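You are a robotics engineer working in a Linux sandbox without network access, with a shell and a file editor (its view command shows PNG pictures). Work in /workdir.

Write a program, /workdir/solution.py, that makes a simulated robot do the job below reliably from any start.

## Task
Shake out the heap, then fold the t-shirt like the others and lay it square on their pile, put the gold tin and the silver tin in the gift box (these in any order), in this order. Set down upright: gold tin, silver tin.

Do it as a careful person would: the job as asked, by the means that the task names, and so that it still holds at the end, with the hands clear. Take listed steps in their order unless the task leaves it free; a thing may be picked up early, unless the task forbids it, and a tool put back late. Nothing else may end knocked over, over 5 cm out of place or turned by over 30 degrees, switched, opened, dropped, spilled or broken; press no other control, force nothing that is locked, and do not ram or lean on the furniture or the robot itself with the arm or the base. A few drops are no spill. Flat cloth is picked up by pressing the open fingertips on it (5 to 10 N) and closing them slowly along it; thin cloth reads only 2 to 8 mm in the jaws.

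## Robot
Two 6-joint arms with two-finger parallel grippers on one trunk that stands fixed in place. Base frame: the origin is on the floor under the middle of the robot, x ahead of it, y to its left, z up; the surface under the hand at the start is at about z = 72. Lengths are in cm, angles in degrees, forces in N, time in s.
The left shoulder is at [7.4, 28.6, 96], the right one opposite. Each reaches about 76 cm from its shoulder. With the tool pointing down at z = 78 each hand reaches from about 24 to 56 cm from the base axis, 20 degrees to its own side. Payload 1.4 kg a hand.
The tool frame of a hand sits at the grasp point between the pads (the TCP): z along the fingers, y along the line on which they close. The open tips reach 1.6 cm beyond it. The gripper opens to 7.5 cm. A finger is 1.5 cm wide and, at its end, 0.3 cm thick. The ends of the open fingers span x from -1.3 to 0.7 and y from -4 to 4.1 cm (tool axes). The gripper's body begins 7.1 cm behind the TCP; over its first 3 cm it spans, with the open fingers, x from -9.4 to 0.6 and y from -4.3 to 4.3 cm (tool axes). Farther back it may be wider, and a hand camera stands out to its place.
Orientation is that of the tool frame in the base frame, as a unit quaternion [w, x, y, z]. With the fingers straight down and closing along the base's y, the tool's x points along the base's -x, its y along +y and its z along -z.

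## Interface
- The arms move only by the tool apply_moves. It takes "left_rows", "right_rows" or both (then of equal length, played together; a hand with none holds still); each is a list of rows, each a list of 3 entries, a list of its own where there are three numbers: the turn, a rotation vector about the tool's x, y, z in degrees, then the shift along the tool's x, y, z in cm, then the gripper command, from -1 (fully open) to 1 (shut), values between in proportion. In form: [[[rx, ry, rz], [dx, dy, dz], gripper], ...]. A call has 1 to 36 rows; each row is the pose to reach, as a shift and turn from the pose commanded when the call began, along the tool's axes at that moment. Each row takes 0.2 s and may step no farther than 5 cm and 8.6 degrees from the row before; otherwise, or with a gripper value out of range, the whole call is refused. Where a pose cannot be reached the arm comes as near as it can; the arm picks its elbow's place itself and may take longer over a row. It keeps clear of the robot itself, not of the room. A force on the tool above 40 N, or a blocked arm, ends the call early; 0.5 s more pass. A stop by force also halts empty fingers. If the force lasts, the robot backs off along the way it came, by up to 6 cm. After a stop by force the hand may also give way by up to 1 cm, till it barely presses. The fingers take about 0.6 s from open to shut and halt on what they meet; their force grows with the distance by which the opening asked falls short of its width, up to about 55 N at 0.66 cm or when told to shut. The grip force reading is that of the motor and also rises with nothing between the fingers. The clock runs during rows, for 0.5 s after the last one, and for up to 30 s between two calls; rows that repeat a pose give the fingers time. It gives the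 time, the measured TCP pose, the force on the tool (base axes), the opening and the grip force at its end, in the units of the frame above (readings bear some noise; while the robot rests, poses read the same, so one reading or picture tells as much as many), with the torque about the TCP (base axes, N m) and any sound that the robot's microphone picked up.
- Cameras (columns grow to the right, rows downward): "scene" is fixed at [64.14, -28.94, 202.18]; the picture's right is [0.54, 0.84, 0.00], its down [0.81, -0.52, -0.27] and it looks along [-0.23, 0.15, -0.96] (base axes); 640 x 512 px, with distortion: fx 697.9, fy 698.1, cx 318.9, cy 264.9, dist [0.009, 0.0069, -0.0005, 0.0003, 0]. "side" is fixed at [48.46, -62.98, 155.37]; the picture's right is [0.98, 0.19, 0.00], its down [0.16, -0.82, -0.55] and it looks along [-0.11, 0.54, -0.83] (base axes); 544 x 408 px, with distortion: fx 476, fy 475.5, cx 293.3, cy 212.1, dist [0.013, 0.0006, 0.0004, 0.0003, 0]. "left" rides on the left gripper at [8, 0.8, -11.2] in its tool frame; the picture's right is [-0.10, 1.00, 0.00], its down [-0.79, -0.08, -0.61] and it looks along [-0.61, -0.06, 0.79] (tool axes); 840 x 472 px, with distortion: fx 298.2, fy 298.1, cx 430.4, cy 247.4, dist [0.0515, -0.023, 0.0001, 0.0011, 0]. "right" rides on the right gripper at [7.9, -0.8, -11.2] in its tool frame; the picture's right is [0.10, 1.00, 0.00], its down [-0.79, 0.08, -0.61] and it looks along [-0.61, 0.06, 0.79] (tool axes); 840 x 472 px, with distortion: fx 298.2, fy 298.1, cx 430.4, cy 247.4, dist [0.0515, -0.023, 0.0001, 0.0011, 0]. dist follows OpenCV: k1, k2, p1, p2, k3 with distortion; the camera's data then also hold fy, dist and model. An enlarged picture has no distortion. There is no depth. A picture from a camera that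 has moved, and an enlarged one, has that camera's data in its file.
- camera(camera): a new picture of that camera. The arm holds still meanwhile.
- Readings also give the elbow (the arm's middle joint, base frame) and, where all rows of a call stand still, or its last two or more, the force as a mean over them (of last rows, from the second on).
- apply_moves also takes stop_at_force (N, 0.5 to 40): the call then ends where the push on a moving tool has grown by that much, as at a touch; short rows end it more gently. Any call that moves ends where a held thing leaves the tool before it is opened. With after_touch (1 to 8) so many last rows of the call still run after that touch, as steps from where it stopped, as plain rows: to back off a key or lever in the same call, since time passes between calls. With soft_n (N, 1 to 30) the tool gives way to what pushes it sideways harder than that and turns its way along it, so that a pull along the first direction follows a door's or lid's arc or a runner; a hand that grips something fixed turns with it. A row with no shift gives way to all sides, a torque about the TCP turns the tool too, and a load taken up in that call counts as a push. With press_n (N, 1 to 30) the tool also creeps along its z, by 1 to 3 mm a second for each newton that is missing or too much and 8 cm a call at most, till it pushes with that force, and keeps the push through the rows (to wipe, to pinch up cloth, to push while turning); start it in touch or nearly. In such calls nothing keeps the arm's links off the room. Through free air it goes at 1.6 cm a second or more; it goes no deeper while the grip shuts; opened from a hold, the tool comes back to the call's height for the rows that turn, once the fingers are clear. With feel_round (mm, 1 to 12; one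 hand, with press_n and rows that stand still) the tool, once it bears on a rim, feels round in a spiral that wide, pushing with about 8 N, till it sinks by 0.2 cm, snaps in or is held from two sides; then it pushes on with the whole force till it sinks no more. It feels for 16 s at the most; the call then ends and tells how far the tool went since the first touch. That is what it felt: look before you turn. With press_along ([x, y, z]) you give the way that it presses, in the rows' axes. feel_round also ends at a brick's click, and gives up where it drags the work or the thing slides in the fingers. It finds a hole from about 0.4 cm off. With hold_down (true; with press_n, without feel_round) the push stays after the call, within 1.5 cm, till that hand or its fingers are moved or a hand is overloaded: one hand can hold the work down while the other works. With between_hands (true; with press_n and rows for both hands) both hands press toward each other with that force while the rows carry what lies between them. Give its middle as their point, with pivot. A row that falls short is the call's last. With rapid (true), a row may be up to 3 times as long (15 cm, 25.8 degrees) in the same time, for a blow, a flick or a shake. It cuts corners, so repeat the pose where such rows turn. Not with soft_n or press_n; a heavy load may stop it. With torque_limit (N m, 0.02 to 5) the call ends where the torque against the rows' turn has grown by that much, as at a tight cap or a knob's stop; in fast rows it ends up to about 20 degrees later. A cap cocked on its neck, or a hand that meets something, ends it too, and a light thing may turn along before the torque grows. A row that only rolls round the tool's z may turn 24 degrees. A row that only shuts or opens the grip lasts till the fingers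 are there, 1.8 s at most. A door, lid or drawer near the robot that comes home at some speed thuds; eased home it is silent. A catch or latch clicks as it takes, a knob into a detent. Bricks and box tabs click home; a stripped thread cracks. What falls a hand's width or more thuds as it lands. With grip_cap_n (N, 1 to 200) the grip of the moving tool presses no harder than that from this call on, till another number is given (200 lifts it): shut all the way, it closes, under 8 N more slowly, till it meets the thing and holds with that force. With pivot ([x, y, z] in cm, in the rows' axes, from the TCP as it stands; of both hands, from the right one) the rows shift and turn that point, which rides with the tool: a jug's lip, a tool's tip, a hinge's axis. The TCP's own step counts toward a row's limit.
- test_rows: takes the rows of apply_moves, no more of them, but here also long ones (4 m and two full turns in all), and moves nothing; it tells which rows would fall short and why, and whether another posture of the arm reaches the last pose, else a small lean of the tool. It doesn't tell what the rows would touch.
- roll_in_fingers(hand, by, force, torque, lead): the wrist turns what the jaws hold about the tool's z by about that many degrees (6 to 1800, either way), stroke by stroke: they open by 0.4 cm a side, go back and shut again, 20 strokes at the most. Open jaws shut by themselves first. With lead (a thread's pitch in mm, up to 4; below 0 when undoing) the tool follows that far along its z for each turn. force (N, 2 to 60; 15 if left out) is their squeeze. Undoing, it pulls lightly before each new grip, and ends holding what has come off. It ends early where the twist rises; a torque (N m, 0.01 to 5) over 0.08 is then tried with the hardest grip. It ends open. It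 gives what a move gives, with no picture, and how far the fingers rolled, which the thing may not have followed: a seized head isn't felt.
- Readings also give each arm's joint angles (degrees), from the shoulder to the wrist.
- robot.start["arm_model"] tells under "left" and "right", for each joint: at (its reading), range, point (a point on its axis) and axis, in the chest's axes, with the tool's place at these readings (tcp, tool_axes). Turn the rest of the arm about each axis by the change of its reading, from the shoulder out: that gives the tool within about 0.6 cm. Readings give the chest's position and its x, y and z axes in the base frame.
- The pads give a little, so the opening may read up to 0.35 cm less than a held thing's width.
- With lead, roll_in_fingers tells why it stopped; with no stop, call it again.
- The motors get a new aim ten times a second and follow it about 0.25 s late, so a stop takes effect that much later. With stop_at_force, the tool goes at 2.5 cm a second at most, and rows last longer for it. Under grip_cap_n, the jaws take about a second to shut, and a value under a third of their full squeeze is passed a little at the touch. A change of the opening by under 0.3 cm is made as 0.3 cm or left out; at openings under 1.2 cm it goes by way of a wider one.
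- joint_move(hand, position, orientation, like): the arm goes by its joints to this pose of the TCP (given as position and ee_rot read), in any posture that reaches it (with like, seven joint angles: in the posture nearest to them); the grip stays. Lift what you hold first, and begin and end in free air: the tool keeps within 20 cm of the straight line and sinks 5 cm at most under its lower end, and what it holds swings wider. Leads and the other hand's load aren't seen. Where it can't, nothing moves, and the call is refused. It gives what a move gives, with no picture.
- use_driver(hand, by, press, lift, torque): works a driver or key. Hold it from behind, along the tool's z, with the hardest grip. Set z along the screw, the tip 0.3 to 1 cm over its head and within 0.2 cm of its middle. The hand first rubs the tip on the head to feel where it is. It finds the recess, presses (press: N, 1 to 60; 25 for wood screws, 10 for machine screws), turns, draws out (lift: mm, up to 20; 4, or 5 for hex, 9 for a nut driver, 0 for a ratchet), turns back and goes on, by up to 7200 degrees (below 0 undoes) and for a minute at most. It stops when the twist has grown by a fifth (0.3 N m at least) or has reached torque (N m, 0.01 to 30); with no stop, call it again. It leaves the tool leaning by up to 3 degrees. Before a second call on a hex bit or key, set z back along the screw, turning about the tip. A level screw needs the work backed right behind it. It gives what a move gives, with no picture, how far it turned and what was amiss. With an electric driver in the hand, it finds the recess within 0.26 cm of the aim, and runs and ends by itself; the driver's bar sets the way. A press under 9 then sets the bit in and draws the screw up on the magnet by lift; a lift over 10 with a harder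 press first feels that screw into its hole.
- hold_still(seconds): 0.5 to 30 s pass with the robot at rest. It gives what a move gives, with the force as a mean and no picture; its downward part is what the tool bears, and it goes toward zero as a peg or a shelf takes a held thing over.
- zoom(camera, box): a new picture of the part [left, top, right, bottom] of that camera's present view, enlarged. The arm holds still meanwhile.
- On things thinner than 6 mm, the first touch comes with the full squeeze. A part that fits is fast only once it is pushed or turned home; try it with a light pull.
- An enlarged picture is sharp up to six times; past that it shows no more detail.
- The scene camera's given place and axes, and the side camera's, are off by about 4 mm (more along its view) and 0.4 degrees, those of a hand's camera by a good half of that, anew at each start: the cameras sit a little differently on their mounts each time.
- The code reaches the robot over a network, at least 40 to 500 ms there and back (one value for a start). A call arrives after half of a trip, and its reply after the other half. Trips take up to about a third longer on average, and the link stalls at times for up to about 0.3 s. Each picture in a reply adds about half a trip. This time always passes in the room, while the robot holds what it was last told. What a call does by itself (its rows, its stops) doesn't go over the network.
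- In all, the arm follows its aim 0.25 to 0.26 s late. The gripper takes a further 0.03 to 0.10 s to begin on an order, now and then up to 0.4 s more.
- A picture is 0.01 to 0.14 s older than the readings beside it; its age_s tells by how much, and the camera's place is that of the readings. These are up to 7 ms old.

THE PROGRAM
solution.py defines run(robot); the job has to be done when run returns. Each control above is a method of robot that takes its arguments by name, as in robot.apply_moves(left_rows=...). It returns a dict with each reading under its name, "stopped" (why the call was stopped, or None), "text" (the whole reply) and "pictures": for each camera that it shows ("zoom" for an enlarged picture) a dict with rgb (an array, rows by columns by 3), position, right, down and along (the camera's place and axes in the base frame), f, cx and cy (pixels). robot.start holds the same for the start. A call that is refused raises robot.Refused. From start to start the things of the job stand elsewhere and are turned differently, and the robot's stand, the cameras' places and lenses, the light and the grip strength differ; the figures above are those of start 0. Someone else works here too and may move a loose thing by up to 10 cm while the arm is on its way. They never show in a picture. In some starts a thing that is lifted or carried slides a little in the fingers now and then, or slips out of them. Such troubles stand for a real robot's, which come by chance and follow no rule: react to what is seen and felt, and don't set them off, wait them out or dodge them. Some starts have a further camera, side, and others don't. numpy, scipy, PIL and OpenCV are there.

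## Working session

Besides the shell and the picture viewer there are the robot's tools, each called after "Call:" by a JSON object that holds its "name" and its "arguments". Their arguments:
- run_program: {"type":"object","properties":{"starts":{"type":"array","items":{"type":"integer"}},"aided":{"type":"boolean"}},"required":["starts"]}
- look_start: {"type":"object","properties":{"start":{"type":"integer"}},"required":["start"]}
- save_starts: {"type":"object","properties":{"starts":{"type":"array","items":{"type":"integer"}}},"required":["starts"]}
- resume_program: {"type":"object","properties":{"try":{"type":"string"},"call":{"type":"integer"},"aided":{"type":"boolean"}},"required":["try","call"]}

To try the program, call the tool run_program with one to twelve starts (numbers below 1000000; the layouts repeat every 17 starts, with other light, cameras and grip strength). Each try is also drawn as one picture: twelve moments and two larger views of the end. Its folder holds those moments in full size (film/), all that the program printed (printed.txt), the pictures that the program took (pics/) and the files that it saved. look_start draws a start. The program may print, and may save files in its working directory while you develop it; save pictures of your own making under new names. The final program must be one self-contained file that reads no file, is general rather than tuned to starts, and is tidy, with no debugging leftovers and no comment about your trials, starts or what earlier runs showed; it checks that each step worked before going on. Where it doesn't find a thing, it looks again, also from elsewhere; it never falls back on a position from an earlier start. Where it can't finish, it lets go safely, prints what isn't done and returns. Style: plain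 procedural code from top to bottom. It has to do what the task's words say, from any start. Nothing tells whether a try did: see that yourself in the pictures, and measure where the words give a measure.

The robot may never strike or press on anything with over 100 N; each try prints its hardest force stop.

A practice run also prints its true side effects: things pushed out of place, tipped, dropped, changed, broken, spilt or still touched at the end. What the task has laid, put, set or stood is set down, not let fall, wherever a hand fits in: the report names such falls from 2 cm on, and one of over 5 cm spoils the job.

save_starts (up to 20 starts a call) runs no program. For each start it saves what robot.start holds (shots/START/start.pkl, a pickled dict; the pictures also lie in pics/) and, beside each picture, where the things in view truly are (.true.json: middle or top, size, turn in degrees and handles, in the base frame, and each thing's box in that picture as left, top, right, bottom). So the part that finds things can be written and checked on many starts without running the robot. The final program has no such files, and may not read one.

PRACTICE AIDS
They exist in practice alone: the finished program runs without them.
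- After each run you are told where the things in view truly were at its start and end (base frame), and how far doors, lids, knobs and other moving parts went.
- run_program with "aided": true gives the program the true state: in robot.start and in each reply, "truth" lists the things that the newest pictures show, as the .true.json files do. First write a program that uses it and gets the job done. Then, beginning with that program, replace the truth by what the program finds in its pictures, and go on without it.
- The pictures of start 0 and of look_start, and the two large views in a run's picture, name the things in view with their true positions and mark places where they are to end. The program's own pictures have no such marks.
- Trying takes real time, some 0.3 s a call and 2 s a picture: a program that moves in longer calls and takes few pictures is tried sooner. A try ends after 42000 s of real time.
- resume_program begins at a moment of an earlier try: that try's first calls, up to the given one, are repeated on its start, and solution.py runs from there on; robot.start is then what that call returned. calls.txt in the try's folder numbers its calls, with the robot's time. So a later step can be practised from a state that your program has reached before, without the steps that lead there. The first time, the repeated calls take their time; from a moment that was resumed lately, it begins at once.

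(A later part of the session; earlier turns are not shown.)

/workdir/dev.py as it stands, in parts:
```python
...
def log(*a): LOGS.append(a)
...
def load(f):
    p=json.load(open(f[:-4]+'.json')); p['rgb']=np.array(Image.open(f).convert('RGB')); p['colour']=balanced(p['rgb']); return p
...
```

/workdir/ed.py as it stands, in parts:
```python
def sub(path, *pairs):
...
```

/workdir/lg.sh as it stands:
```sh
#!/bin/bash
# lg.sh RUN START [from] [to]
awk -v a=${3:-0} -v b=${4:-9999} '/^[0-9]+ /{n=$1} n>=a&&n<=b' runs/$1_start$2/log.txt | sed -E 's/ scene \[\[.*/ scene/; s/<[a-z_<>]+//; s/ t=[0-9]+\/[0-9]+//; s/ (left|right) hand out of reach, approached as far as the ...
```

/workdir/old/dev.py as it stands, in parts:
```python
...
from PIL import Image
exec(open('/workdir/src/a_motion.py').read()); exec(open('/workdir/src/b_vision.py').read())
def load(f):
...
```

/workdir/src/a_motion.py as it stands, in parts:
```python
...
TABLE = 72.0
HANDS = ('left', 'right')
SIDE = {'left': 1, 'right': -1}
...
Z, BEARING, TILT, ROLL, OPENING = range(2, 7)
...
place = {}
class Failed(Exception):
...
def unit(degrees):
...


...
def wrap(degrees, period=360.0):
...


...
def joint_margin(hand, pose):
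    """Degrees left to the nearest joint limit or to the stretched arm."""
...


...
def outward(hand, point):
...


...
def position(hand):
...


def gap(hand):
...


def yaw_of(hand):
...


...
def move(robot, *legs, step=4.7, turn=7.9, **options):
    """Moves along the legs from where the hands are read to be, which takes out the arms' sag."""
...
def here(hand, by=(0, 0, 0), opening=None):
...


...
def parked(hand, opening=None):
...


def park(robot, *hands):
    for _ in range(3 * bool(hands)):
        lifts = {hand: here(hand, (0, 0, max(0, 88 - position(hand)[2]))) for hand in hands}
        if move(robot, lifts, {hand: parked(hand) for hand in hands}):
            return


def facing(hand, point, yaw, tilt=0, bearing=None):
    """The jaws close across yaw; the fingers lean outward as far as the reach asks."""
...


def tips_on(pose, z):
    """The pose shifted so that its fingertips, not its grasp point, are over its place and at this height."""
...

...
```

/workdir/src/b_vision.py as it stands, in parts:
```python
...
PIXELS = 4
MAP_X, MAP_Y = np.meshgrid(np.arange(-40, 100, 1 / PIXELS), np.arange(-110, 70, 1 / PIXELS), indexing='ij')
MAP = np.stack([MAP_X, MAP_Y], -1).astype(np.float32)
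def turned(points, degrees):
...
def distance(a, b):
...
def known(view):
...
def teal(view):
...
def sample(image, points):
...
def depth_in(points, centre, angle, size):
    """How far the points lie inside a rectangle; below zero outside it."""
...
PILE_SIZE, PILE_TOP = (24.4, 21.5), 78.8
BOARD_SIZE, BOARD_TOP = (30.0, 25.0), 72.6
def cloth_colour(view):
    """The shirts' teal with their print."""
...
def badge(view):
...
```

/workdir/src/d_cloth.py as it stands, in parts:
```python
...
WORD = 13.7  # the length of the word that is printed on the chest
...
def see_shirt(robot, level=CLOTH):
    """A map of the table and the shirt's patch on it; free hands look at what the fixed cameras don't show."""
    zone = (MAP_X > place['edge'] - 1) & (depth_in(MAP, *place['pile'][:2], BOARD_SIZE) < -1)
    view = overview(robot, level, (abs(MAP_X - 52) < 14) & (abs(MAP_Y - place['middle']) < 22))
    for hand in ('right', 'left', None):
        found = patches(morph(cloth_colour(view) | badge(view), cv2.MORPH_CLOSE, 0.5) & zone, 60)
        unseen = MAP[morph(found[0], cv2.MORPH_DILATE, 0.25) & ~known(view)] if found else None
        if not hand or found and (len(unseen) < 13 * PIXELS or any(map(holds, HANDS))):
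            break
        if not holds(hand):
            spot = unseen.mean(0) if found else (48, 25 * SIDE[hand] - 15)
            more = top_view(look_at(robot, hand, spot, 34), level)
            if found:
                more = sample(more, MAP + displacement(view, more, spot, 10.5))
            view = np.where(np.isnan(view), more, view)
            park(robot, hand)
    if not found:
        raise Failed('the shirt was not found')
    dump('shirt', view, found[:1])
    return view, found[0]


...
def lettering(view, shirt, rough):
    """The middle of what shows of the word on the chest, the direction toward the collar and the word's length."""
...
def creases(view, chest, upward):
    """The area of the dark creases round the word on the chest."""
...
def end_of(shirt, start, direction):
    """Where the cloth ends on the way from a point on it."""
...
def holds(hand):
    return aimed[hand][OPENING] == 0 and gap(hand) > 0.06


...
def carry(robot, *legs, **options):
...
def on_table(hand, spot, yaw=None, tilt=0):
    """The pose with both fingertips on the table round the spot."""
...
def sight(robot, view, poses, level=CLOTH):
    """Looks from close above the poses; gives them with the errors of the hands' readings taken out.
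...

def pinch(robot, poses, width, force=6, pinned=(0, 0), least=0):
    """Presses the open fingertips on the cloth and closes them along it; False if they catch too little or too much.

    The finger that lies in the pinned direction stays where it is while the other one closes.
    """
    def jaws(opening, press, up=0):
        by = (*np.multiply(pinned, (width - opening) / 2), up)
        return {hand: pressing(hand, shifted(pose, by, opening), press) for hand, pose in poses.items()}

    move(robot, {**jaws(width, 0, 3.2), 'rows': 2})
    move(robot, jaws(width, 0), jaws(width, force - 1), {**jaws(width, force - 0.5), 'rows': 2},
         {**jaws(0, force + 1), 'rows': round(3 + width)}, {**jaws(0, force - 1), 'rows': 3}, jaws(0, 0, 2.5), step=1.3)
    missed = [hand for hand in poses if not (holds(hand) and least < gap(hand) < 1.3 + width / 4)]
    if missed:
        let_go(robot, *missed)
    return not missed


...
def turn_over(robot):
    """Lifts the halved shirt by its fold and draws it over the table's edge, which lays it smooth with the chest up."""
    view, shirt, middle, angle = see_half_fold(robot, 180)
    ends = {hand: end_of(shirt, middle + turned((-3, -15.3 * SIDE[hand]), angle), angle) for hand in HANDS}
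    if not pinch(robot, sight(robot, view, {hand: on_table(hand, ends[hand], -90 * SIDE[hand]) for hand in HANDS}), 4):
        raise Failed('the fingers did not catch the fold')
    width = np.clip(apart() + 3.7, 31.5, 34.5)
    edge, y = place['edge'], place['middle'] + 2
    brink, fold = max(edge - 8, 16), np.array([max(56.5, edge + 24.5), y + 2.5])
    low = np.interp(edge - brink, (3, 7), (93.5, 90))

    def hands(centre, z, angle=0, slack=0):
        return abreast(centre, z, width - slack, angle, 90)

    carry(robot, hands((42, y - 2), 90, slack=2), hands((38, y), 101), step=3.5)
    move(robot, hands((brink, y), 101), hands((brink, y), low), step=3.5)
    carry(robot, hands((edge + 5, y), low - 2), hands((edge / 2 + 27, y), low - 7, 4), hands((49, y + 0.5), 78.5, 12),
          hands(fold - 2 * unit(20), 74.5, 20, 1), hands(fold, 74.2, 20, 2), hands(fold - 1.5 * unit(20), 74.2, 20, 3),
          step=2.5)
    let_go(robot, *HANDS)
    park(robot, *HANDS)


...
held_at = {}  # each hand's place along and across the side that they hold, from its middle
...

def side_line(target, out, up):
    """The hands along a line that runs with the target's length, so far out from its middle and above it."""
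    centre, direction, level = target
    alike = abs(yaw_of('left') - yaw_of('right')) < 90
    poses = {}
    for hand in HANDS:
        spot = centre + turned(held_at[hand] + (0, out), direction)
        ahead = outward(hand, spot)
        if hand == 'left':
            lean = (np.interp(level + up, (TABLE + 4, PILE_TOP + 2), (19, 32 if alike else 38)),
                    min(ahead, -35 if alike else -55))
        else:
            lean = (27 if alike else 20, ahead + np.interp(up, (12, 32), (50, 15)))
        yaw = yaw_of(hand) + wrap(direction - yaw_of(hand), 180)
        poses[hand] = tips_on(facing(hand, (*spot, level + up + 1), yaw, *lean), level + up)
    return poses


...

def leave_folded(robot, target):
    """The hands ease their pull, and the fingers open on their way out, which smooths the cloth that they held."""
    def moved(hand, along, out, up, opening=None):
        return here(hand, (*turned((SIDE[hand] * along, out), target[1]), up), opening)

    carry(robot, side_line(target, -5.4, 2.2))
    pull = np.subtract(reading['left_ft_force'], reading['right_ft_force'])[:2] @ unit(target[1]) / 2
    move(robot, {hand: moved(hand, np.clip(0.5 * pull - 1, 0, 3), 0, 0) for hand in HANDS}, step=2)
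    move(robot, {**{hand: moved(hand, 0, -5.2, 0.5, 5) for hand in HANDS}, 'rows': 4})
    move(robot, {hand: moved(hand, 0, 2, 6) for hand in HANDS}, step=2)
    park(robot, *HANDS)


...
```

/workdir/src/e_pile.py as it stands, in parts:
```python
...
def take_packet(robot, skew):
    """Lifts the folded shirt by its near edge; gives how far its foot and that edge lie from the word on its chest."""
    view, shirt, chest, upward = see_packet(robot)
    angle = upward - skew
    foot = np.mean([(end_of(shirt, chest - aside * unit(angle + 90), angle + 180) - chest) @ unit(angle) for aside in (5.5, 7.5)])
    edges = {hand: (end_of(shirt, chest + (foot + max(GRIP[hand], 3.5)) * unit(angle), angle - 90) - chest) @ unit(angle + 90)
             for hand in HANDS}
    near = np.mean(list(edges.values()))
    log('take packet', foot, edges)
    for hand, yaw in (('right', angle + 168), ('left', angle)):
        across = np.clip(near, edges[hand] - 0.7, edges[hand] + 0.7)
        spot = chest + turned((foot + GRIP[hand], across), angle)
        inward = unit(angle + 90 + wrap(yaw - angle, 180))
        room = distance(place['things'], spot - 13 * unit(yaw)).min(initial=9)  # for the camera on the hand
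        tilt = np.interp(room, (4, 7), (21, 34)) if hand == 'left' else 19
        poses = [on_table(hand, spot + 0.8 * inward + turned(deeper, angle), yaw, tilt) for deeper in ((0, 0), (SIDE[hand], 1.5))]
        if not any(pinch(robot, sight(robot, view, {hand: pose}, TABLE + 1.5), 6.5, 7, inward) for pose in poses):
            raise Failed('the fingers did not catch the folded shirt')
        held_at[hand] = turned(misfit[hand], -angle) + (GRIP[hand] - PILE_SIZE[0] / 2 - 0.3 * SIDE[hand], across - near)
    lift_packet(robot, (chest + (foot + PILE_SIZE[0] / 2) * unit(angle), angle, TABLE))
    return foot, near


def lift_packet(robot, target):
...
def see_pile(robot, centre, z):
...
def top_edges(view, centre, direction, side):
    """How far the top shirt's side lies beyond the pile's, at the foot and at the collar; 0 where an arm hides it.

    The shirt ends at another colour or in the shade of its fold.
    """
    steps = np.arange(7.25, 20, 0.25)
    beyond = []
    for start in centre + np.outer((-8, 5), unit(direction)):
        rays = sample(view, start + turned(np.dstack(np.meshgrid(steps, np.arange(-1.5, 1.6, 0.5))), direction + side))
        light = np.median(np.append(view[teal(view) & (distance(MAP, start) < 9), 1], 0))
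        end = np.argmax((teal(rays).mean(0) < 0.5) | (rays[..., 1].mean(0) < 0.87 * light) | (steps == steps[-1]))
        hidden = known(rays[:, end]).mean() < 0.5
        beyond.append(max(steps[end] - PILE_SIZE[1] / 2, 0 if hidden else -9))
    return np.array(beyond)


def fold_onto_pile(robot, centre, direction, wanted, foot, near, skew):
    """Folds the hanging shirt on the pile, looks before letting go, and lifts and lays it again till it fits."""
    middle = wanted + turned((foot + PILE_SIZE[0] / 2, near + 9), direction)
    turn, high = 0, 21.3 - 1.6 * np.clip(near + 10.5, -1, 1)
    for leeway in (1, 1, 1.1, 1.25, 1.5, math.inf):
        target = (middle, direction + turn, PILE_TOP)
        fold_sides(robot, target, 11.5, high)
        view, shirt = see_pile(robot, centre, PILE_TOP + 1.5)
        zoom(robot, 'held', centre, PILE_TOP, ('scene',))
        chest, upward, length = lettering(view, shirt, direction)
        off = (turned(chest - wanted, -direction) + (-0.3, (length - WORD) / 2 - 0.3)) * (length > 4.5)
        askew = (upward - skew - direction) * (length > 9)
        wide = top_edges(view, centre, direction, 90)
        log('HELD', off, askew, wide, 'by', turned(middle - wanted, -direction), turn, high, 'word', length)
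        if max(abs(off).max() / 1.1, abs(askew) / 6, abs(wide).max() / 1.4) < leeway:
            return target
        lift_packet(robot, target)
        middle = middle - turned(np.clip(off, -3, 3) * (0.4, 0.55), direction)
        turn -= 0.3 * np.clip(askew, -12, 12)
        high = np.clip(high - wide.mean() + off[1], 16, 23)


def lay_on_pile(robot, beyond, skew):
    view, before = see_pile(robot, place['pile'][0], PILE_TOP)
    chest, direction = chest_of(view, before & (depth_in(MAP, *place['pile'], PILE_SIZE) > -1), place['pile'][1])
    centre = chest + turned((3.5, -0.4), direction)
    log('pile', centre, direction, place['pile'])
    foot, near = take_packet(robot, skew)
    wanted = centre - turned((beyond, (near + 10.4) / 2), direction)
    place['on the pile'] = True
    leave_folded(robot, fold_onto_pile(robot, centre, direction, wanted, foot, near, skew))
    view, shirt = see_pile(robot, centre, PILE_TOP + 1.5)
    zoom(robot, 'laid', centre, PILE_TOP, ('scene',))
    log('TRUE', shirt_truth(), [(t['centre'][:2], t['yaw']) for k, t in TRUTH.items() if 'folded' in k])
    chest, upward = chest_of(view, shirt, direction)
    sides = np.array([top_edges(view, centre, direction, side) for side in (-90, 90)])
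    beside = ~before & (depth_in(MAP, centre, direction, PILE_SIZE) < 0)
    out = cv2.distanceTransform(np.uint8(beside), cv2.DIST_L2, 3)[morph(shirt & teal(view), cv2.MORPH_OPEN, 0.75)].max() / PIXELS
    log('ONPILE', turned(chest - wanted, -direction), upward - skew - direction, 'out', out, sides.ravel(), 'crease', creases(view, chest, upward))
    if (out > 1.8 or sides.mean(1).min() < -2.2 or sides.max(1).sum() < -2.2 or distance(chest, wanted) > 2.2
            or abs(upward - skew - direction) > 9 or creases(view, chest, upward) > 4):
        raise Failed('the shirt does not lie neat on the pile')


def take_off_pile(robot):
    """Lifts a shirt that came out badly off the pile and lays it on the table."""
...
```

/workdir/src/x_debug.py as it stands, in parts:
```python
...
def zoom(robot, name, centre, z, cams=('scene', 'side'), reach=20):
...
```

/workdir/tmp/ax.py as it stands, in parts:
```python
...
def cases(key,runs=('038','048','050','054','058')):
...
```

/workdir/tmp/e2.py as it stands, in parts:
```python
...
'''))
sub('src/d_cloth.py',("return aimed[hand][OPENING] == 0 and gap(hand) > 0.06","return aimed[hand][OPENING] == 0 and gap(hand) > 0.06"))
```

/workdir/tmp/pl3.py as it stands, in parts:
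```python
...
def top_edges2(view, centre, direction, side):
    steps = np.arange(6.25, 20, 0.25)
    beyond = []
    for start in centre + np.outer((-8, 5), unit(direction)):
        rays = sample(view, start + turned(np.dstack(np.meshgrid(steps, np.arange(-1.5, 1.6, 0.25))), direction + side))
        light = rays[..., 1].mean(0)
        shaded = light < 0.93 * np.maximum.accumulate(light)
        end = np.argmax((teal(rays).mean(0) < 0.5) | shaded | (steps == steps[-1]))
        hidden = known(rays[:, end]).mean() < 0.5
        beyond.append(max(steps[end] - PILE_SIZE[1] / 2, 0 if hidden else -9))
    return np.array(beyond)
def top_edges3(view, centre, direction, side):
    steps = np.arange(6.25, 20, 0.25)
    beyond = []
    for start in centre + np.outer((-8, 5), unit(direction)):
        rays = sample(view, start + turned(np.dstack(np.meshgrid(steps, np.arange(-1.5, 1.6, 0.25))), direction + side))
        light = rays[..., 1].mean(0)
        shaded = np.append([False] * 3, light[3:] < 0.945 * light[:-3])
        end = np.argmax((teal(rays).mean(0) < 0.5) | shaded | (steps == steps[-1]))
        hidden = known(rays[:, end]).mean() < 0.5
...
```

View /workdir/tmp/m.png

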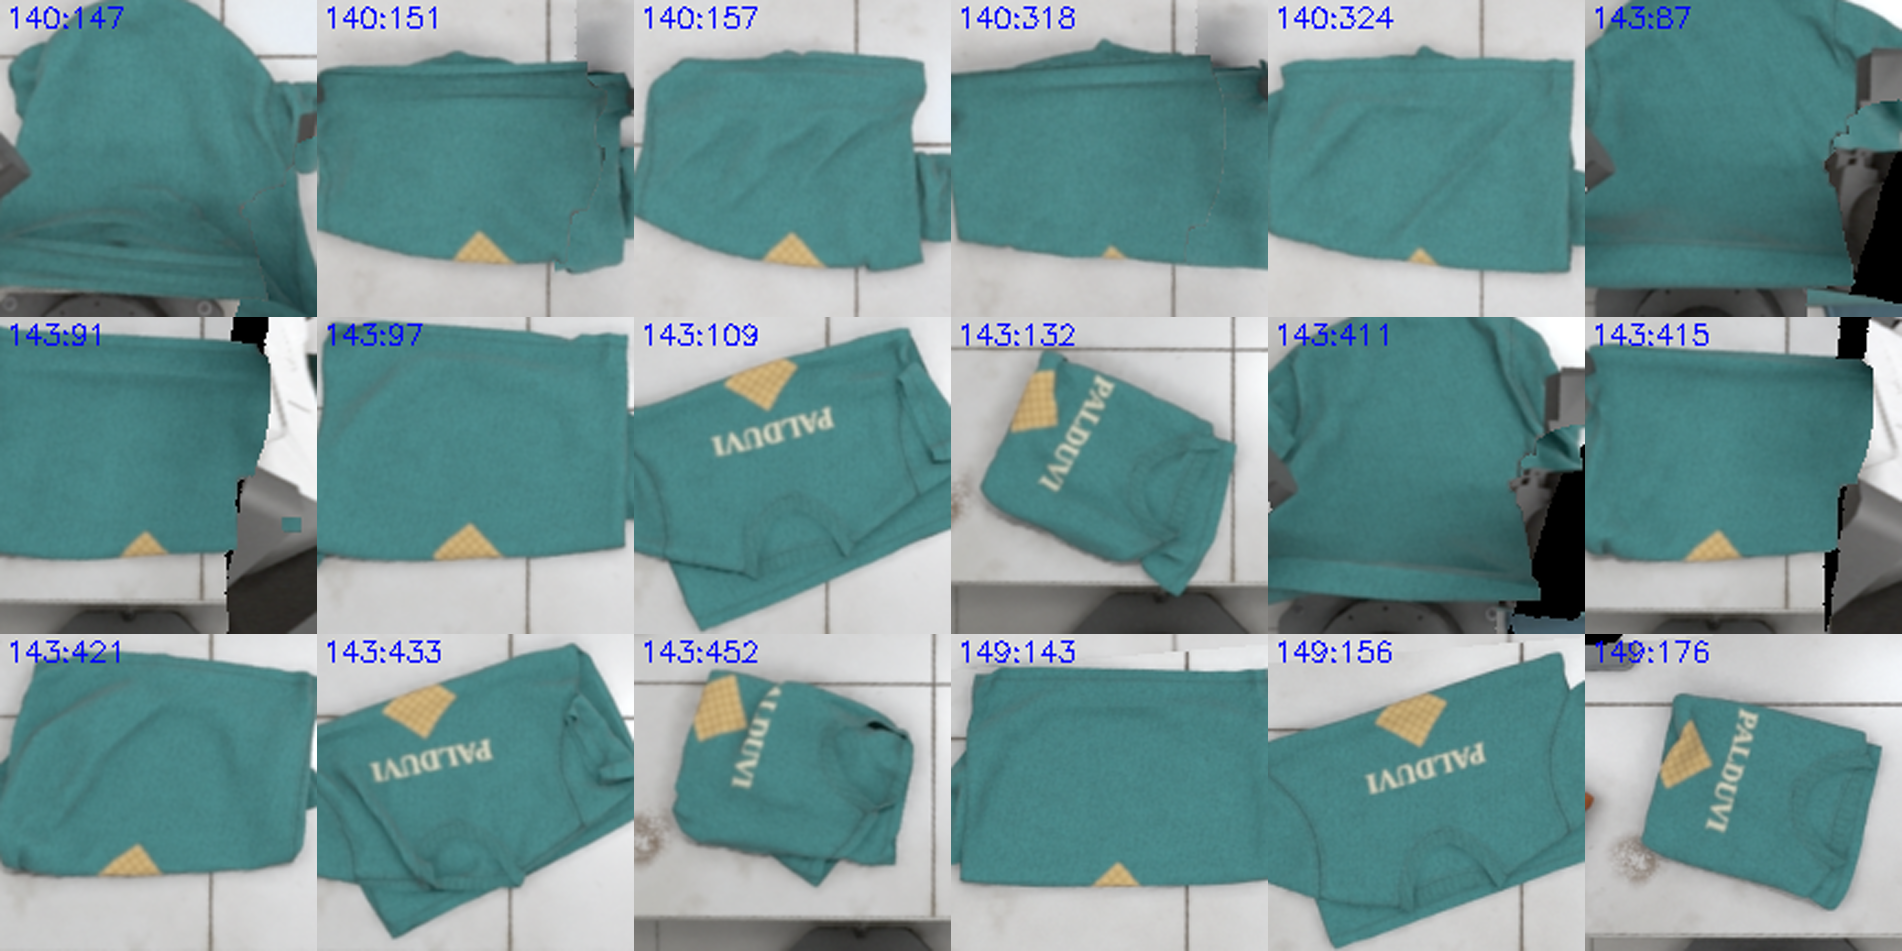

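```bash
cd /workdir; python3 - <<'EOF'
exec(open('/workdir/dev.py').read())
A=[]
for f in glob.glob('/workdir/runs/0[56][78]_start*/d_*_shirt.pkl'):
    d=pickle.load(open(f,'rb')); v=np.float32(d['view']); P=MAP[200:540,140:620]
    A.append((round(((cloth_colour(v)|badge(v))&(P[...,0]>d['place']['edge']-1)&(depth_in(P,*d['place']['pile'][:2],BOARD_SIZE)<-1)&(P[...,1]>d['place']['pile'][0][1])).sum()/16),f[14:-10]))
print(sorted(A)[:16])
EOF
grep -n "park(" src/b_vision.py src/c_things.py; sed -n 200,335p src/c_things.py
```

```text
[(4, '067_start141/d_080'), (9, '067_start141/d_087'), (268, '067_start143/d_026'), (269, '067_start140/d_032'), (269, '067_start147/d_023'), (272, '058_start57/d_022'), (273, '067_start138/d_038'), (277, '058_start61/d_022'), (277, '058_start64/d_026'), (277, '058_start65/d_022'), (280, '058_start60/d_081'), (281, '058_start80/d_022'), (286, '058_start79/d_024'), (288, '067_start149/d_028'), (289, '058_start59/d_026'), (294, '058_start69/d_026')]
src/c_things.py:23:            park(robot, camera)
src/c_things.py:54:    park(robot, *HANDS)
src/c_things.py:64:    park(robot, 'left')
src/c_things.py:175:        park(robot, 'left')
src/c_things.py:202:            park(robot, camera)
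src/c_things.py:249:    park(robot, hand)
        tin, box = find_tin(picture, kind, near, 22, 0.38), find_box(picture)
        if camera in HANDS:
            park(robot, camera)
        if tin is not None and box:
            return tin, box, find_tin(picture, 'silver' if kind == 'gold' else 'gold', near, 22, 0.38)
    return None


def in_box(tin, box):
    return tin is not None and depth_in(tin, *box[:2], BOX_SIZE) > 1


def grip_bearings(hand, tin, box, other):
    """Bearings, first those at which the open fingers pass farthest from the box's walls and the other tin."""
    def room(bearing):
        fingers = tin + turned([(0, 3.8), (0, -3.8), (1.5, 3.8), (1.5, -3.8)], bearing)
        from_tin = 9 if other is None else distance(fingers, other).min() - TIN_RADIUS
        return min(2.5, from_tin, *depth_in(fingers, *box[:2], BOX_SIZE) * (1 if in_box(tin, box) else -1))

    straight = outward(hand, tin)
    return sorted(straight + np.arange(-100, 101, 10), key=lambda bearing: abs(bearing - straight) / 80 - room(bearing))


def take_tin(robot, hand, kind, tin, box, other, tilt):
    """Grips the standing tin, the lower the more the fingers lean; False at a miss."""
    grip = (BOX_FLOOR if in_box(tin, box) else TRAY_FLOOR) + TIN_HEIGHT - np.interp(tilt, (0, 20), (1.1, 1.8))

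    def pose(spot, up, yaw, opening=np.nan):
        return np.array([*spot, grip + up, yaw, tilt, 0, opening])

    bearings = [b for b in grip_bearings(hand, tin, box, other) if joint_margin(hand, pose(tin, 5, b)) > 6]
    bearing = next((b for b in bearings if reaches(robot, hand, pose(tin - (0.5, 0), -0.5, b))), outward(hand, tin))
    move(robot, {hand: pose(tin, 12, bearing, 7.5)}, {hand: pose(tin, 5.5, bearing)})
    seen = find_tin(snap(robot, hand), kind, tin, 3.5, 0.22)
    if seen is None:
        return False
    move(robot, {hand: pose(seen, 4.5, bearing, 6 if in_box(tin, box) else 6.8)}, {hand: pose(seen, 0, bearing)}, step=2)
    if np.linalg.norm(position(hand) - (*seen, grip)) < 1.3:
        move(robot, {hand: here(hand, opening=0), 'rows': 5}, grip_cap_n=25)
    return holds_tin(hand)


def holds_tin(hand):
    return abs(gap(hand) - 2 * TIN_RADIUS) < 0.7


def leave_tin(robot, hand):
    move(robot, {hand: here(hand, opening=np.clip(gap(hand) + 1.4, 5.4, 7.5))}, grip_cap_n=200)
    move(robot, {hand: here(hand, (0, 0, 8))}, step=2.5)
    park(robot, hand)


def carry_tin(robot, kind, tin, box, other):
    """Takes the tin and sets it down in the free half of the box; False if it was missed or lost on the way."""
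    farthest, hand = min((distance([tin, box[0]], (6, 30 * SIDE[hand])).max(), hand) for hand in HANDS)
    if farthest > 64:
        raise Failed('the tin or the box is out of reach')
    bearing = outward(hand, box[0])
    offset = 7 / (1.6 + abs(unit(bearing - box[1])).max()) * unit(bearing)
    if in_box(other, box):
        offset = max((offset, -offset), key=lambda offset: distance(box[0] + offset, other))
    tilt = max(np.interp(tin[0], (30, 38), (0, 15)), *(at(hand, (*spot, 84))[TILT] for spot in (tin, box[0] + offset)))
    placed = take_tin(robot, hand, kind, tin, box, other, tilt)
    level = position(hand)[2] + (0 if in_box(tin, box) else BOX_FLOOR - TRAY_FLOOR)

    def over_box(up):
        return {hand: np.array([*(box[0] + offset), level + up, bearing, tilt, 0, np.nan])}

    placed = placed and move(robot, {hand: here(hand, (0, 0, 7))}, over_box(6.6), step=2.5)
    if placed:
        box = find_box(snap(robot, hand), box[0]) or box
        move(robot, over_box(6.1))
        if holds_tin(hand):
            move(robot, over_box(0), {hand: pressing(hand, over_box(0)[hand], 2)}, step=1.5)
        placed = holds_tin(hand) and position(hand)[2] < level + 1.8
    leave_tin(robot, hand)
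    return placed


def take_lying_tin(robot, kind, rough, direction, roll):
    """Grips the tin across its middle and lifts it; False if a close look doesn't bear it out, or at a miss."""
    over = at('right', (*rough, TABLE + 10), roll=roll, opening=7.5)
    move(robot, {'right': shifted(over, (0, 0, 8))}, {'right': over})
    _, tin, axis = fit_tin(snap(robot, 'right'), kind, rough, 4, may_lie=True)
    log('lying', kind, _, tin, axis)
    if axis is None or abs(wrap(axis - direction, 180)) > 30:
        return False
    pose = facing('right', (*tin, TRAY_FLOOR + TIN_RADIUS + 0.3), over[BEARING] + wrap(axis - over[BEARING], 180))
    move(robot, {'right': shifted(pose, (0, 0, 6.5), 6)}, {'right': pose}, step=2)
    if np.linalg.norm(position('right') - pose[:3]) < 1.6:
        move(robot, {'right': here('right', opening=0), 'rows': 5}, grip_cap_n=25)
    return holds_tin('right') and move(robot, lifted(7, 'right'), step=2.5)


def stand_tin_up(robot):
    """Lays the held tin on the free table, takes it again from aslant and swings it up till it settles on its foot."""
    bearing = np.interp(place['tray'][0][1], (-12, 9), (-9, 24))
    spot = (6, -30) + 36 * unit(bearing)
    laid = np.array([*spot, TABLE + TIN_RADIUS + 1, *aimed['right'][BEARING:]])
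    laid[BEARING] += wrap(bearing + 90 - heading(measured_axes('right')[:2, 1]))
    if not move(robot, {'right': shifted(laid, (0, 0, 7))}, {'right': shifted(laid, (0, 0, 2))}, step=2.5):
        return
    level = max(laid[Z] + touch_down(robot, 'right', laid), laid[Z] - 0.5)
    side, along = lid_side(snap(robot, 'right'), position('right') - (0, 0, 0.4), bearing)
    log('lid', side, along)

    def swung(up, tilt, opening):
        return {'right': np.array([*(spot + along * unit(bearing)), level + up, bearing, tilt, 0, opening])}

    before, after = (-25, 42)[::side]
    if holds_tin('right') and move(robot, {'right': here('right', (0, 0, 0.3), 5.6), 'rows': 2}, swung(1, before, 5.6)):
        move(robot, swung(0, before, 5.6), {**swung(0, before, 0), 'rows': 5})
        move(robot, swung(2.5, before, 0), swung(2.5, after, 0), swung(1, after, 0), step=1.5)


def raise_fallen_tin(robot, kind):
    """Stands the tin up if it has fallen over."""
    for roll in (0, 35, -35):
        score, rough, direction = fit_tin(snap(robot, 'scene'), kind, place['tray'][0] - (0, 6), 20, may_lie=True)
        log('fallen?', kind, score, direction, rough)
        if direction is None or score < 0.38 or distance(rough, (6, -30)) > 60:
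            return
        if take_lying_tin(robot, kind, rough, direction, roll):
            stand_tin_up(robot)
        leave_tin(robot, 'right')


def put_tin_in_box(robot, kind):
    placed = False
    for _ in range(6):
        found = locate_tin(robot, kind)
        if placed and found and in_box(*found[:2]):
            return
        placed = found and carry_tin(robot, kind, *found)
        raise_fallen_tin(robot, kind)
    raise Failed('the %s tin was not set down in the box' % kind)
```

```bash
cd /workdir; for s in 69 79; do n=$(awk '/^[0-9]+ /{n=$1} /^ONPILE/{print n}' runs/058_start$s/log.txt | head -1); echo == $s $n; W=150 ./lg.sh 058 $s $n $((n+22)) | grep -v "^TRUE\|^word"; done; grep -n "42 N\|passed its limit" runs/067_start138/log.txt | cut -c1-200; grep -B3 "passed its limit" runs/067_start138/log.txt | cut -c1-160
```

```text
== 69 422
422 zoom scene
ONPILE [-1.7, -0.6] 3.45 out 1.91 [1.8, 0.2, -1.2, -0.2] crease 0.0
TROUBLE the shirt does not lie neat on the pile
423 park l 26.0,42.0,100.0,31,6,0 e0.3,0.1,0.4 3° F-0,0,-0 w4.99 | r 22.0,-54.0,100.0,-56,8,0 e0.1,-0.2,0.6 2° F0,-1,0 w4.99
424 see_pile scene
425 pinch r 42.0,-33.5,86.9,-6,0,0 e-0.1,-0.5,-0.4 1° F0,-1,0 w7.45
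426 measure_misfit right
misfit right [42.0, -33.5] [-0.0, -0.0] 24.5
427 pinch r 42.0,-33.5,85.1,-6,0,0 e-0.1,-0.1,-0.1 1° F-2,0,-1 w3.94
428 pinch r 42.0,-33.5,84.4,-6,0,0 e-0.4,0.1,-1.2 2° F-0,-0,-1 w0.20
429 park l 26.0,42.0,100.0,31,6,0 e0.0,0.0,-0.2 2° F2,0,1 w4.99
430 set_down r 47.0,-5.2,79.0,31,6,0 e0.2,-0.1,0.3 2° F-1,-2,0 w0.20
431 let_go r 47.2,-5.3,79.6,31,6,0 e0.1,0.0,0.1 1° F-2,0,-0 w3.00
432 let_go r 47.2,-5.3,89.7,31,10,0 e-0.0,0.1,-1.4 3° F-2,-1,-0 w3.00
433 park r 22.0,-54.0,100.0,-56,8,0 e0.1,0.5,2.2 2° F-1,1,-1 w3.00
434 slide_board r 29.1,-23.0,88.0,17,-4,0 e-0.3,-0.6,-0.5 1° F-1,-0,-0 w7.45
435 slide_board right
board [[42.0, -33.5], -74.92] [[42.0, -33.5], -75.42] 6.9
436 drag_board r 32.4,-19.3,84.5,-47,26,61 e0.1,-0.1,-0.3 1° F-2,-2,1 w0.00
437 drag_board r 32.6,-20.3,76.3,-47,26,62 e0.2,0.1,0.4 1° F-0,1,-0 w0.00
438 drag_board right
439 touch_down r 32.9,-21.5,73.9,-47,26,62 e0.2,-0.0,0.0 1° F-0,-0,1 w0.00
440 touch_down r 32.9,-21.5,73.3,-47,26,62 e0.2,-0.0,0.3 1° F-2,1,4 w0.00
441 touch_down r 32.9,-21.5,72.7,-47,26,62 e0.2,-0.1,0.8 1° F-2,2,9 w0.00
442 drag_board right
stroke -5.42 [-2.6, -12.7] [[42.2, -43.5], -60.27] 0.5 0.88 71.82
443 drag_board r 30.4,-34.7,74.6,-45,24,74 e-0.5,-0.4,-0.4 2° F-0,0,-1 w0.00
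444 drag_board r 29.9,-35.1,87.2,-45,24,74 e0.3,0.5,0.0 1° F-0,-0,-0 w0.00
== 79 343
343 zoom scene
ONPILE [-1.0, -1.2] 7.51 out 2.39 [1.8, 2.2, -0.2, -0.2] crease 10.31
TROUBLE the shirt does not lie neat on the pile
344 park l 26.0,42.0,100.0,31,6,0 e0.3,0.0,-0.1 1° F-1,0,0 w4.98 | r 22.0,-54.0,100.0,-56,8,0 e0.1,-0.1,0.2 1° F0,-0,1 w5.00
345 see_pile scene
346 pinch r 44.8,-32.8,86.9,-4,0,0 e0.2,0.1,0.5 1° F2,-0,0 w7.49
347 measure_misfit right
misfit right [44.8, -32.8] [0.2, -0.0] 63.67
348 pinch r 45.0,-32.8,85.1,-4,0,0 e-0.1,0.1,0.0 1° F-1,-0,-0 w4.01
349 pinch r 45.0,-32.8,84.4,-4,0,0 e-0.5,-0.0,-1.6 1° F1,0,-1 w0.21
350 park l 26.0,42.0,100.0,31,6,0 e0.0,-0.0,-0.0 1° F1,-0,1 w4.98
351 set_down r 47.0,-7.0,79.0,29,4,0 e0.0,0.0,1.5 1° F-4,-2,-0 w0.21
352 let_go r 47.0,-7.0,80.8,29,4,0 e0.1,0.0,0.1 1° F-2,-2,1 w3.00
353 let_go r 47.1,-6.9,90.8,29,10,0 e-0.1,-0.1,-0.8 0° F-2,-1,-1 w3.00
354 park r 22.0,-54.0,100.0,-56,8,0 e-0.2,-0.4,-0.1 0° F-1,2,-1 w3.00
355 slide_board r 31.7,-22.3,88.0,17,0,0 e-0.1,0.1,0.6 1° F-2,-0,0 w7.47
356 slide_board right
board [[44.8, -32.8], -75.09] [[45.0, -32.2], -74.09] 5.88
357 drag_board r 33.8,-18.7,84.5,-38,29,54 e0.2,0.2,-0.3 1° F-0,-1,-1 w0.00
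358 drag_board r 34.1,-19.6,76.3,-39,29,54 e0.4,0.4,0.2 1° F-0,-0,-0 w0.00
359 drag_board right
360 touch_down r 34.5,-20.8,73.9,-39,29,55 e0.1,-0.3,0.4 1° F-1,1,3 w0.00
361 touch_down r 34.5,-20.8,73.3,-39,29,55 e0.0,-0.3,0.9 1° F-2,2,11 w0.00
362 drag_board right
stroke -6.54 [0.5, -13.0] [[47.9, -42.6], -60.38] 0.5 0.31 72.51
363 drag_board r 34.8,-33.9,75.2,-27,28,57 e-0.9,-0.7,-0.6 1° F0,-0,-1 w0.00
364 drag_board r 33.9,-34.5,87.6,-27,28,57 e0.3,0.3,0.0 1° F-1,1,-0 w0.00
365 slide_board r 36.3,-28.0,88.0,4,0,0 e0.3,-0.5,0.5 1° F-2,0,-0 w7.49
342:    TEXT stopped in row 10 (right hand): the force on the tool passed its limit at 42 N (the readings are from after th stopped in row 10 (right hand): the force on the tool passed its limit at 42
266 drag_board<slide_board right
stroke -6.39 [2.2, -11.8] [[46.2, -59.5], -20.04] -0.12 0.0 72.21
267 drag_board<slide_board t=591/7168 r 30.8,-60.3,74.9,-51,26,-59 e-2.6,12.6,-0.7 25° F-1,2,5 w0.00
    TEXT stopped in row 10 (right hand): the force on the tool passed its limit at 42 N (the readings are from after th stopped in row 10 (right hand): the forc
```

```bash
cd /workdir; python3 - <<'EOF'
from ed import sub
sub('src/a_motion.py',
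("""    for _ in range(3 * bool(hands)):
        lifts = {hand: here(hand, (0, 0, max(0, 88 - position(hand)[2]))) for hand in hands}
        if move(robot, lifts, {hand: parked(hand) for hand in hands}):""",
'''    """Jaws that read empty open first, so that they carry no shred of cloth beyond the table."""
    for _ in range(3 * bool(hands)):
        lifts = {hand: here(hand, (0, 0, max(0, 88 - position(hand)[2])), 3 if gap(hand) < 0.1 else None) for hand in hands}
        if move(robot, {**lifts, 'rows': 3}, {hand: parked(hand) for hand in hands}):'''))
sub('src/d_cloth.py',
("""    zone = (MAP_X > place['edge'] - 1) & (depth_in(MAP, *place['pile'][:2], BOARD_SIZE) < -1)
""","""    pile, direction = place['pile'][:2]
    zone = (MAP_X > place['edge'] - 1) & (MAP_Y > pile[1]) & (depth_in(MAP, pile, direction, BOARD_SIZE) < -1)
"""),
("""    if not found:
        raise Failed('the shirt was not found')""","""    if not found or found[0].sum() < 150 * PIXELS ** 2:
        raise Failed('the shirt was not found')"""),
("gap(hand) > 0.06","gap(hand) > 0.045"),
("pinned=(0, 0), least=0):","pinned=(0, 0), least=0.1):"),
("""    ends = {hand: end_of(shirt, middle + turned((-3, -15.3 * SIDE[hand]), angle), angle) for hand in HANDS}
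    if not pinch(robot, sight(robot, view, {hand: on_table(hand, ends[hand], -90 * SIDE[hand]) for hand in HANDS}), 4):
        raise Failed('the fingers did not catch the fold')
""","""    ends = {hand: end_of(shirt, middle + turned((-3, -15.3 * SIDE[hand]), angle), angle) for hand in HANDS}
    for deeper in (0, 2):
        poses = {hand: on_table(hand, ends[hand] + (deeper, 0), -90 * SIDE[hand]) for hand in HANDS if not holds(hand)}
        if pinch(robot, sight(robot, view, poses), 4):
            break
    else:
        raise Failed('the fingers did not catch the fold')
"""),
(("def side_line(","def leave_folded("),'''def side_line(target, out, up, along=0, slant=0):
    """The hands on a line that runs with the target's length, so far out from its middle, above it and along it.

    The right hand is higher than the left by slant. They lean no more than they must, for that twists the cloth.
    """
    centre, direction, level = target
    alike = abs(yaw_of('left') - yaw_of('right')) < 90
    poses = {}
    for hand in HANDS:
        spot, z = centre + turned(held_at[hand] + (along, out), direction), level + up - SIDE[hand] * slant / 2
        ahead = outward(hand, spot)
        if hand == 'left':
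            lean = np.interp(z, (TABLE + 4, PILE_TOP + 2), (19, 32 if alike else 38)), min(ahead, -35 if alike else -55)
        else:
            lean = 27 if alike else 20, ahead + np.interp(up, (12, 32), (50, 15))
        pose = facing(hand, (*spot, z + 1), yaw_of(hand) + wrap(direction - yaw_of(hand), 180), *lean)
        while pose[TILT] > lean[0] and joint_margin(hand, tips_on(pose, z)) > 11:
            pose[TILT] -= 1
        poses[hand] = tips_on(pose, z)
    return poses


def fold_sides(robot, target, out, high, along=0, slant=0):
    """Lays the hanging shirt away from the robot and then back over itself, so that both sides end up under the chest.

    The hands turn round so far out and so high; the higher a hand, the wider the shirt stays at its end.
    """
    touch = out - 14.2 + 0.36 * high
    away = [(*where, along, slant) for where in ((touch, 24.5), (out - 0.5, high + 1), (out, high))]
    back = [(out + 7 - high / 2, 11.5, along), (3.5, 5.3, along / 2), (-5.4, 3.5)]
    carry(robot, side_line(target, touch - 11, 32, 0, slant), {'rows': 2}, step=4)
    for way in (away, back):
        carry(robot, *(side_line(target, *where) for where in way), step=2.5)


'''))
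sub('src/e_pile.py',
("np.interp(room, (4, 7), (21, 34))","np.interp(room, (4, 7), (25, 34))"),
("""        rays = sample(view, start + turned(np.dstack(np.meshgrid(steps, np.arange(-1.5, 1.6, 0.5))), direction + side))
        light = np.median(np.append(view[teal(view) & (distance(MAP, start) < 9), 1], 0))
        end = np.argmax((teal(rays).mean(0) < 0.5) | (rays[..., 1].mean(0) < 0.87 * light) | (steps == steps[-1]))
        hidden = known(rays[:, end]).mean() < 0.5
        beyond.append(max(steps[end] - PILE_SIZE[1] / 2, 0 if hidden else -9))
    return np.array(beyond)
""",'''        rays = sample(view, start + turned(np.dstack(np.meshgrid(steps, np.arange(-1.5, 1.6, 0.25))), direction + side))
        light = rays[..., 1].mean(0)
        shaded = light < 0.93 * np.maximum.accumulate(light)
        end = np.argmax((teal(rays).mean(0) < 0.5) | shaded | (steps == steps[-1]))
        hidden = known(rays[:, end]).mean() < 0.5
        beyond.append(max(steps[end] + 0.5 * shaded[end] - PILE_SIZE[1] / 2, 0 if hidden else -9))
    return np.array(beyond)


def pleat(view, word_end, direction, foot):
    """How unevenly the cloth is lit between the far end of the word and the foot, where a pleat tends to form."""
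    patch = np.dstack(np.meshgrid(np.linspace(max(foot + 2, -8), -2.5, 22), np.linspace(-2.3, 0.7, 13)))
    light = cv2.blur(np.nan_to_num(sample(view, word_end + turned(patch, direction))[..., 1]), (3, 3))
    return np.ptp(np.log(light).mean(0)) if light.min() > 0 else 0
'''),
(("    turn, high = 0, 21.3","def lay_on_pile"),'''    turn, high, along, slant = -0.5, 21.5 - 1.6 * np.clip(near + 10.5, -1, 1), 0.8, 1.1
    for leeway in (1, 1, 1.1, 1.25, 1.5, math.inf):
        target = (middle, direction + turn, PILE_TOP)
        fold_sides(robot, target, 11.5, high, along, slant)
        view, shirt = see_pile(robot, centre, PILE_TOP + 1.5)
        zoom(robot, 'held', centre, PILE_TOP, ('scene',))
        chest, upward, length = lettering(view, shirt, direction)
        off = (turned(chest - wanted, -direction) + (-0.3, (length - WORD) / 2 - 0.3)) * (length > 4.5)
        askew = np.clip(upward - skew - direction, -12, 12) * (length > 9)
        wide = top_edges(view, centre, direction, 90) + 0.2
        uneven = pleat(view, chest + length / 2 * unit(direction + 90), direction, foot) * (length > 4.5)
        log('HELD', off, askew, wide, uneven, 'by', turned(middle - wanted, -direction), turn, high, along, slant, 'word', length)
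        if max(abs(off).max() / 1.1, abs(askew) / 8, abs(wide).max() / 1.5, uneven / 0.075) < leeway:
            return target
        lift_packet(robot, target)
        if uneven < 0.15:
            middle = middle - turned(np.clip(off, -3, 3) * (0.4, 0.55), direction)
            turn, along = turn - 0.15 * askew, np.clip(along + 0.08 * askew, -0.5, 2)
            high = np.clip(high - 0.9 * (wide.mean() - off[1]), 16, 23.3)
            slant = np.clip(slant + 0.5 * (wide[0] - wide[1]), -1, 3)


'''),
("wanted = centre - turned((beyond, (near + 10.4) / 2), direction)","wanted = centre - turned((beyond - 0.6, (near + 10.4) / 2), direction)"),
(("    log('ONPILE'","        raise Failed('the shirt does not lie neat on the pile')\n\n\ndef take_off"),
'''    uneven = pleat(view, chest + WORD / 2 * unit(direction + 90), direction, foot)
    log('ONPILE', turned(chest - wanted, -direction), upward - skew - direction, 'out', out, sides.ravel(), 'crease', creases(view, chest, upward), uneven)
    in_place = out < 1.8 and distance(chest, wanted) < 2.2 and abs(upward - skew - direction) < 9
    full_width = sides.mean(1).min() > -2.2 and sides.max(1).sum() > -2.2
    if not (in_place and full_width and creases(view, chest, upward) < 4 and uneven < 0.12):
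'''))
EOF
cat > tmp/pl4.py <<'EOF'
exec(open('/workdir/dev.py').read())
C=pickle.load(open('/workdir/tmp/cases.pkl','rb'))
for c in C:
    v=np.full((*MAP_X.shape,3),np.nan,np.float32); v[200:540,140:620]=c['v']; d=c['direction']
    print(c['s'],c['kind'][0],top_edges(v,c['centre'],d,90),'%.2f'%pleat(v,c['chest']+c['length']/2*unit(d+90),d,c['foot']),*([top_edges(v,c['centre'],d,-90),'\n'] if c['kind'][0]=='O' else ['|']),end=' ')
EOF
python3 tmp/pl4.py; cat src/t5.py src/t6.py | head -90
```

```text
57 H [2.25 0.75] 0.02 | 57 H [ 1.   -0.75] 0.01 | 57 O [-0.25 -1.5 ] 0.02 [-0.5  0. ] 
 59 H [-1.75 -0.75] 0.22 | 59 H [2.25 0.25] 0.05 | 59 H [ 0.25 -0.5 ] 0.21 | 59 O [ 0.   -0.75] 0.04 [0.  0.5] 
 60 H [-1.25 -1.5 ] 0.08 | 60 H [-1.25 -1.25] 0.06 | 60 H [-1.25 -1.75] 0.08 | 60 H [-1.75 -1.  ] 0.06 | 60 O [-2.25 -1.5 ] 0.05 [-0.25 -0.25] 
 65 H [0.25 0.  ] 0.05 | 65 O [ 0.   -0.25] 0.02 [-0.5  -0.75] 
 66 H [-0.25  0.  ] 0.09 | 66 H [ 1.   -0.25] 0.02 | 66 O [ 0.5 -0.5] 0.03 [-0.75  0.25] 
 69 H [-1.   -0.25] 0.10 | 69 H [-0.5  -0.75] 0.08 | 69 H [ 3.   -1.75] 0.10 | 69 H [-0.75  0.25] 0.05 | 69 O [-1.    0.25] 0.02 [1.5  0.25] 
 79 H [2.   0.75] 0.05 | 79 H [0.75 0.  ] 0.21 | 79 H [ 0. -1.] 0.14 | 79 H [1.  0.5] 0.25 | 79 O [-0.25 -0.25] 0.20 [ 1.5  -0.75] 
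 80 H [-0.5  0. ] 0.03 | 80 O [-0.75  0.25] 0.02 [1. 0.] 
 136 H [-1.  -1.5] 0.17 | 136 H [ 0.75 -0.25] 0.20 | 136 H [-2.5 -1.5] 0.45 | 136 H [-2.  -0.5] 0.21 | 136 O [ 0.75 -1.  ] 0.29 [ 0.5  -0.25] 
 138 H [1.25 0.75] 0.02 | 138 H [1.25 0.  ] 0.03 | 138 O [ 0.75 -0.5 ] 0.01 [-0.25 -0.25] 
 145 H [-0.5  -1.25] 0.04 | 145 H [ 0.5 -2. ] 0.03 | 145 O [-0.25 -2.25] 0.03 [-0.75 -0.5 ] 
 147 H [1.5  0.75] 0.06 | 147 H [1.75 1.25] 0.08 | 147 H [-0.75  0.5 ] 0.14 | 147 O [-1.  0.] 0.17 [ 0.25 -0.25] 
 148 H [0.75 0.75] 0.04 | 148 H [ 0.  -0.5] 0.02 | 148 O [ 0.   -0.75] 0.02 [ 0.  -1.5] 
 149 H [-1.5  -1.75] 0.44 | 149 H [-0.25 -1.75] 0.05 | 149 O [-0.75 -2.  ] 0.06 [0.75 0.25] 
 151 H [2.   1.25] 0.04 | 151 H [ 1.   -0.25] 0.05 | 151 O [ 0.75 -0.5 ] 0.03 [ 0.   -0.75] 
 

P = dict(taut=2.0)
_side_line = side_line
def side_line(target, out, up, taut=None):
    return _side_line(target, out, up, P['taut'] if taut is None else taut)


def hand_pics(robot, name):
    for hand in HANDS[:1]:
        cv2.imwrite('h_%03d_%s_%s.png' % (NCALL[0], name, hand), robot.camera(camera=hand)['pictures'][hand]['rgb'][:, :, ::-1])


def take(robot, view, shirt, chest, angle, tilt_left):
    foot = np.mean([(end_of(shirt, chest - aside * unit(angle + 90), angle + 180) - chest) @ unit(angle) for aside in (4, 7)])
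    for hand, yaw in (('right', angle + 168), ('left', angle)):
        edge = end_of(shirt, chest + (foot + max(GRIP[hand], 3)) * unit(angle), angle - 90) - max(3 - GRIP[hand], 0) * unit(angle)
        inward = unit(angle + 90 + wrap(yaw - angle, 180))
        if not any(pinch(robot, view, {hand: on_table(hand, edge + depth * inward, yaw, tilt_left if hand == 'left' else 19)}, 6.5, 7, inward, TABLE + 1.5)
                   for depth in (0.8, 2.5)):
            raise Failed('the fingers did not catch the folded shirt')
    hand_pics(robot, 'taken')
    lift_packet(robot, (chest + (foot + PILE_SIZE[0] / 2) * unit(angle), angle, TABLE))
    return foot


def trial(robot, target, centre, direction, held, skew, out=11.5, high=20, pics=True):
    touch = out - 14.2 + 0.36 * high
    carry(robot, side_line(target, touch - 11, 32), {'rows': 2}, step=4)
    if pics:
        hand_pics(robot, 'hang')
    carry(robot, *(side_line(target, *where) for where in ((touch, 24.5), (out - 0.5, high + 1), (out, high))), step=2.5)
    if pics:
        pass
    carry(robot, *(side_line(target, *where) for where in ((out + 7 - high / 2, 11.5), (3.5, 5.3), (-5.4, 3.5))), step=2.5)
    look(robot, centre, direction, held, skew)


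def look(robot, centre, direction, held, skew):
    view, shirt = see_pile(robot, centre, PILE_TOP + 1.5)
    zoom(robot, 'held', centre, PILE_TOP, ('scene',))
    chest, upward, length = lettering(view, shirt, direction)
    off = (chest + (length - WORD) / 2 * unit(upward + 90) - held) * (length > 4)
    log('HELD', turned(off, -direction), upward - skew - direction, top_edges(view, centre, direction, 90), P)


def begin(robot):
    view, top = see_pile(robot, place['pile'][0], PILE_TOP)
    chest, direction = chest_of(view, top & (depth_in(MAP, *place['pile'], PILE_SIZE) > -1), place['pile'][1])
    centre = chest + turned((3.5, -0.4), direction)
    packet = see_packet(robot)
    return centre, direction, packet


def finish(robot, target, centre, direction, wanted, skew):
    leave_folded(robot, target)
    view, shirt = see_pile(robot, centre, PILE_TOP + 1.5)
    zoom(robot, 'laid', centre, PILE_TOP, ('scene',))
    log('TRUE', shirt_truth(), [(t['centre'][:2], t['yaw']) for k, t in TRUTH.items() if 'folded' in k])
    chest, upward, _ = lettering(view, shirt, direction)
    sides = np.array([top_edges(view, centre, direction, side) for side in (-90, 90)])
    out = -depth_in(MAP[shirt & teal(view)], centre, direction, PILE_SIZE).min()
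    log('ONPILE', turned(chest - wanted, -direction), upward - skew - direction, 'out', out, sides.ravel(), 'crease', creases(view, chest, upward))


def run(robot):
    robot = resume(robot, '054', 214)
    LIMIT[0] = 1500
    try:
        centre, direction, (view, shirt, chest, angle, middle, upward) = begin(robot)
        skew, wanted = upward - angle, centre - middle * unit(direction)
        GRIP['left'] = 1.3
        P['taut'] = 0.5
        foot = take(robot, view, shirt, chest, angle, 22)
        target = (wanted + (foot + PILE_SIZE[0] / 2) * unit(direction) - 1.2 * unit(direction + 90), direction, PILE_TOP)
        trial(robot, target, centre, direction, wanted, skew, high=21)
        finish(robot, target, centre, direction, wanted, skew)
    except (Failed, TimeoutError) as trouble:
        print('Not done:', trouble)
```

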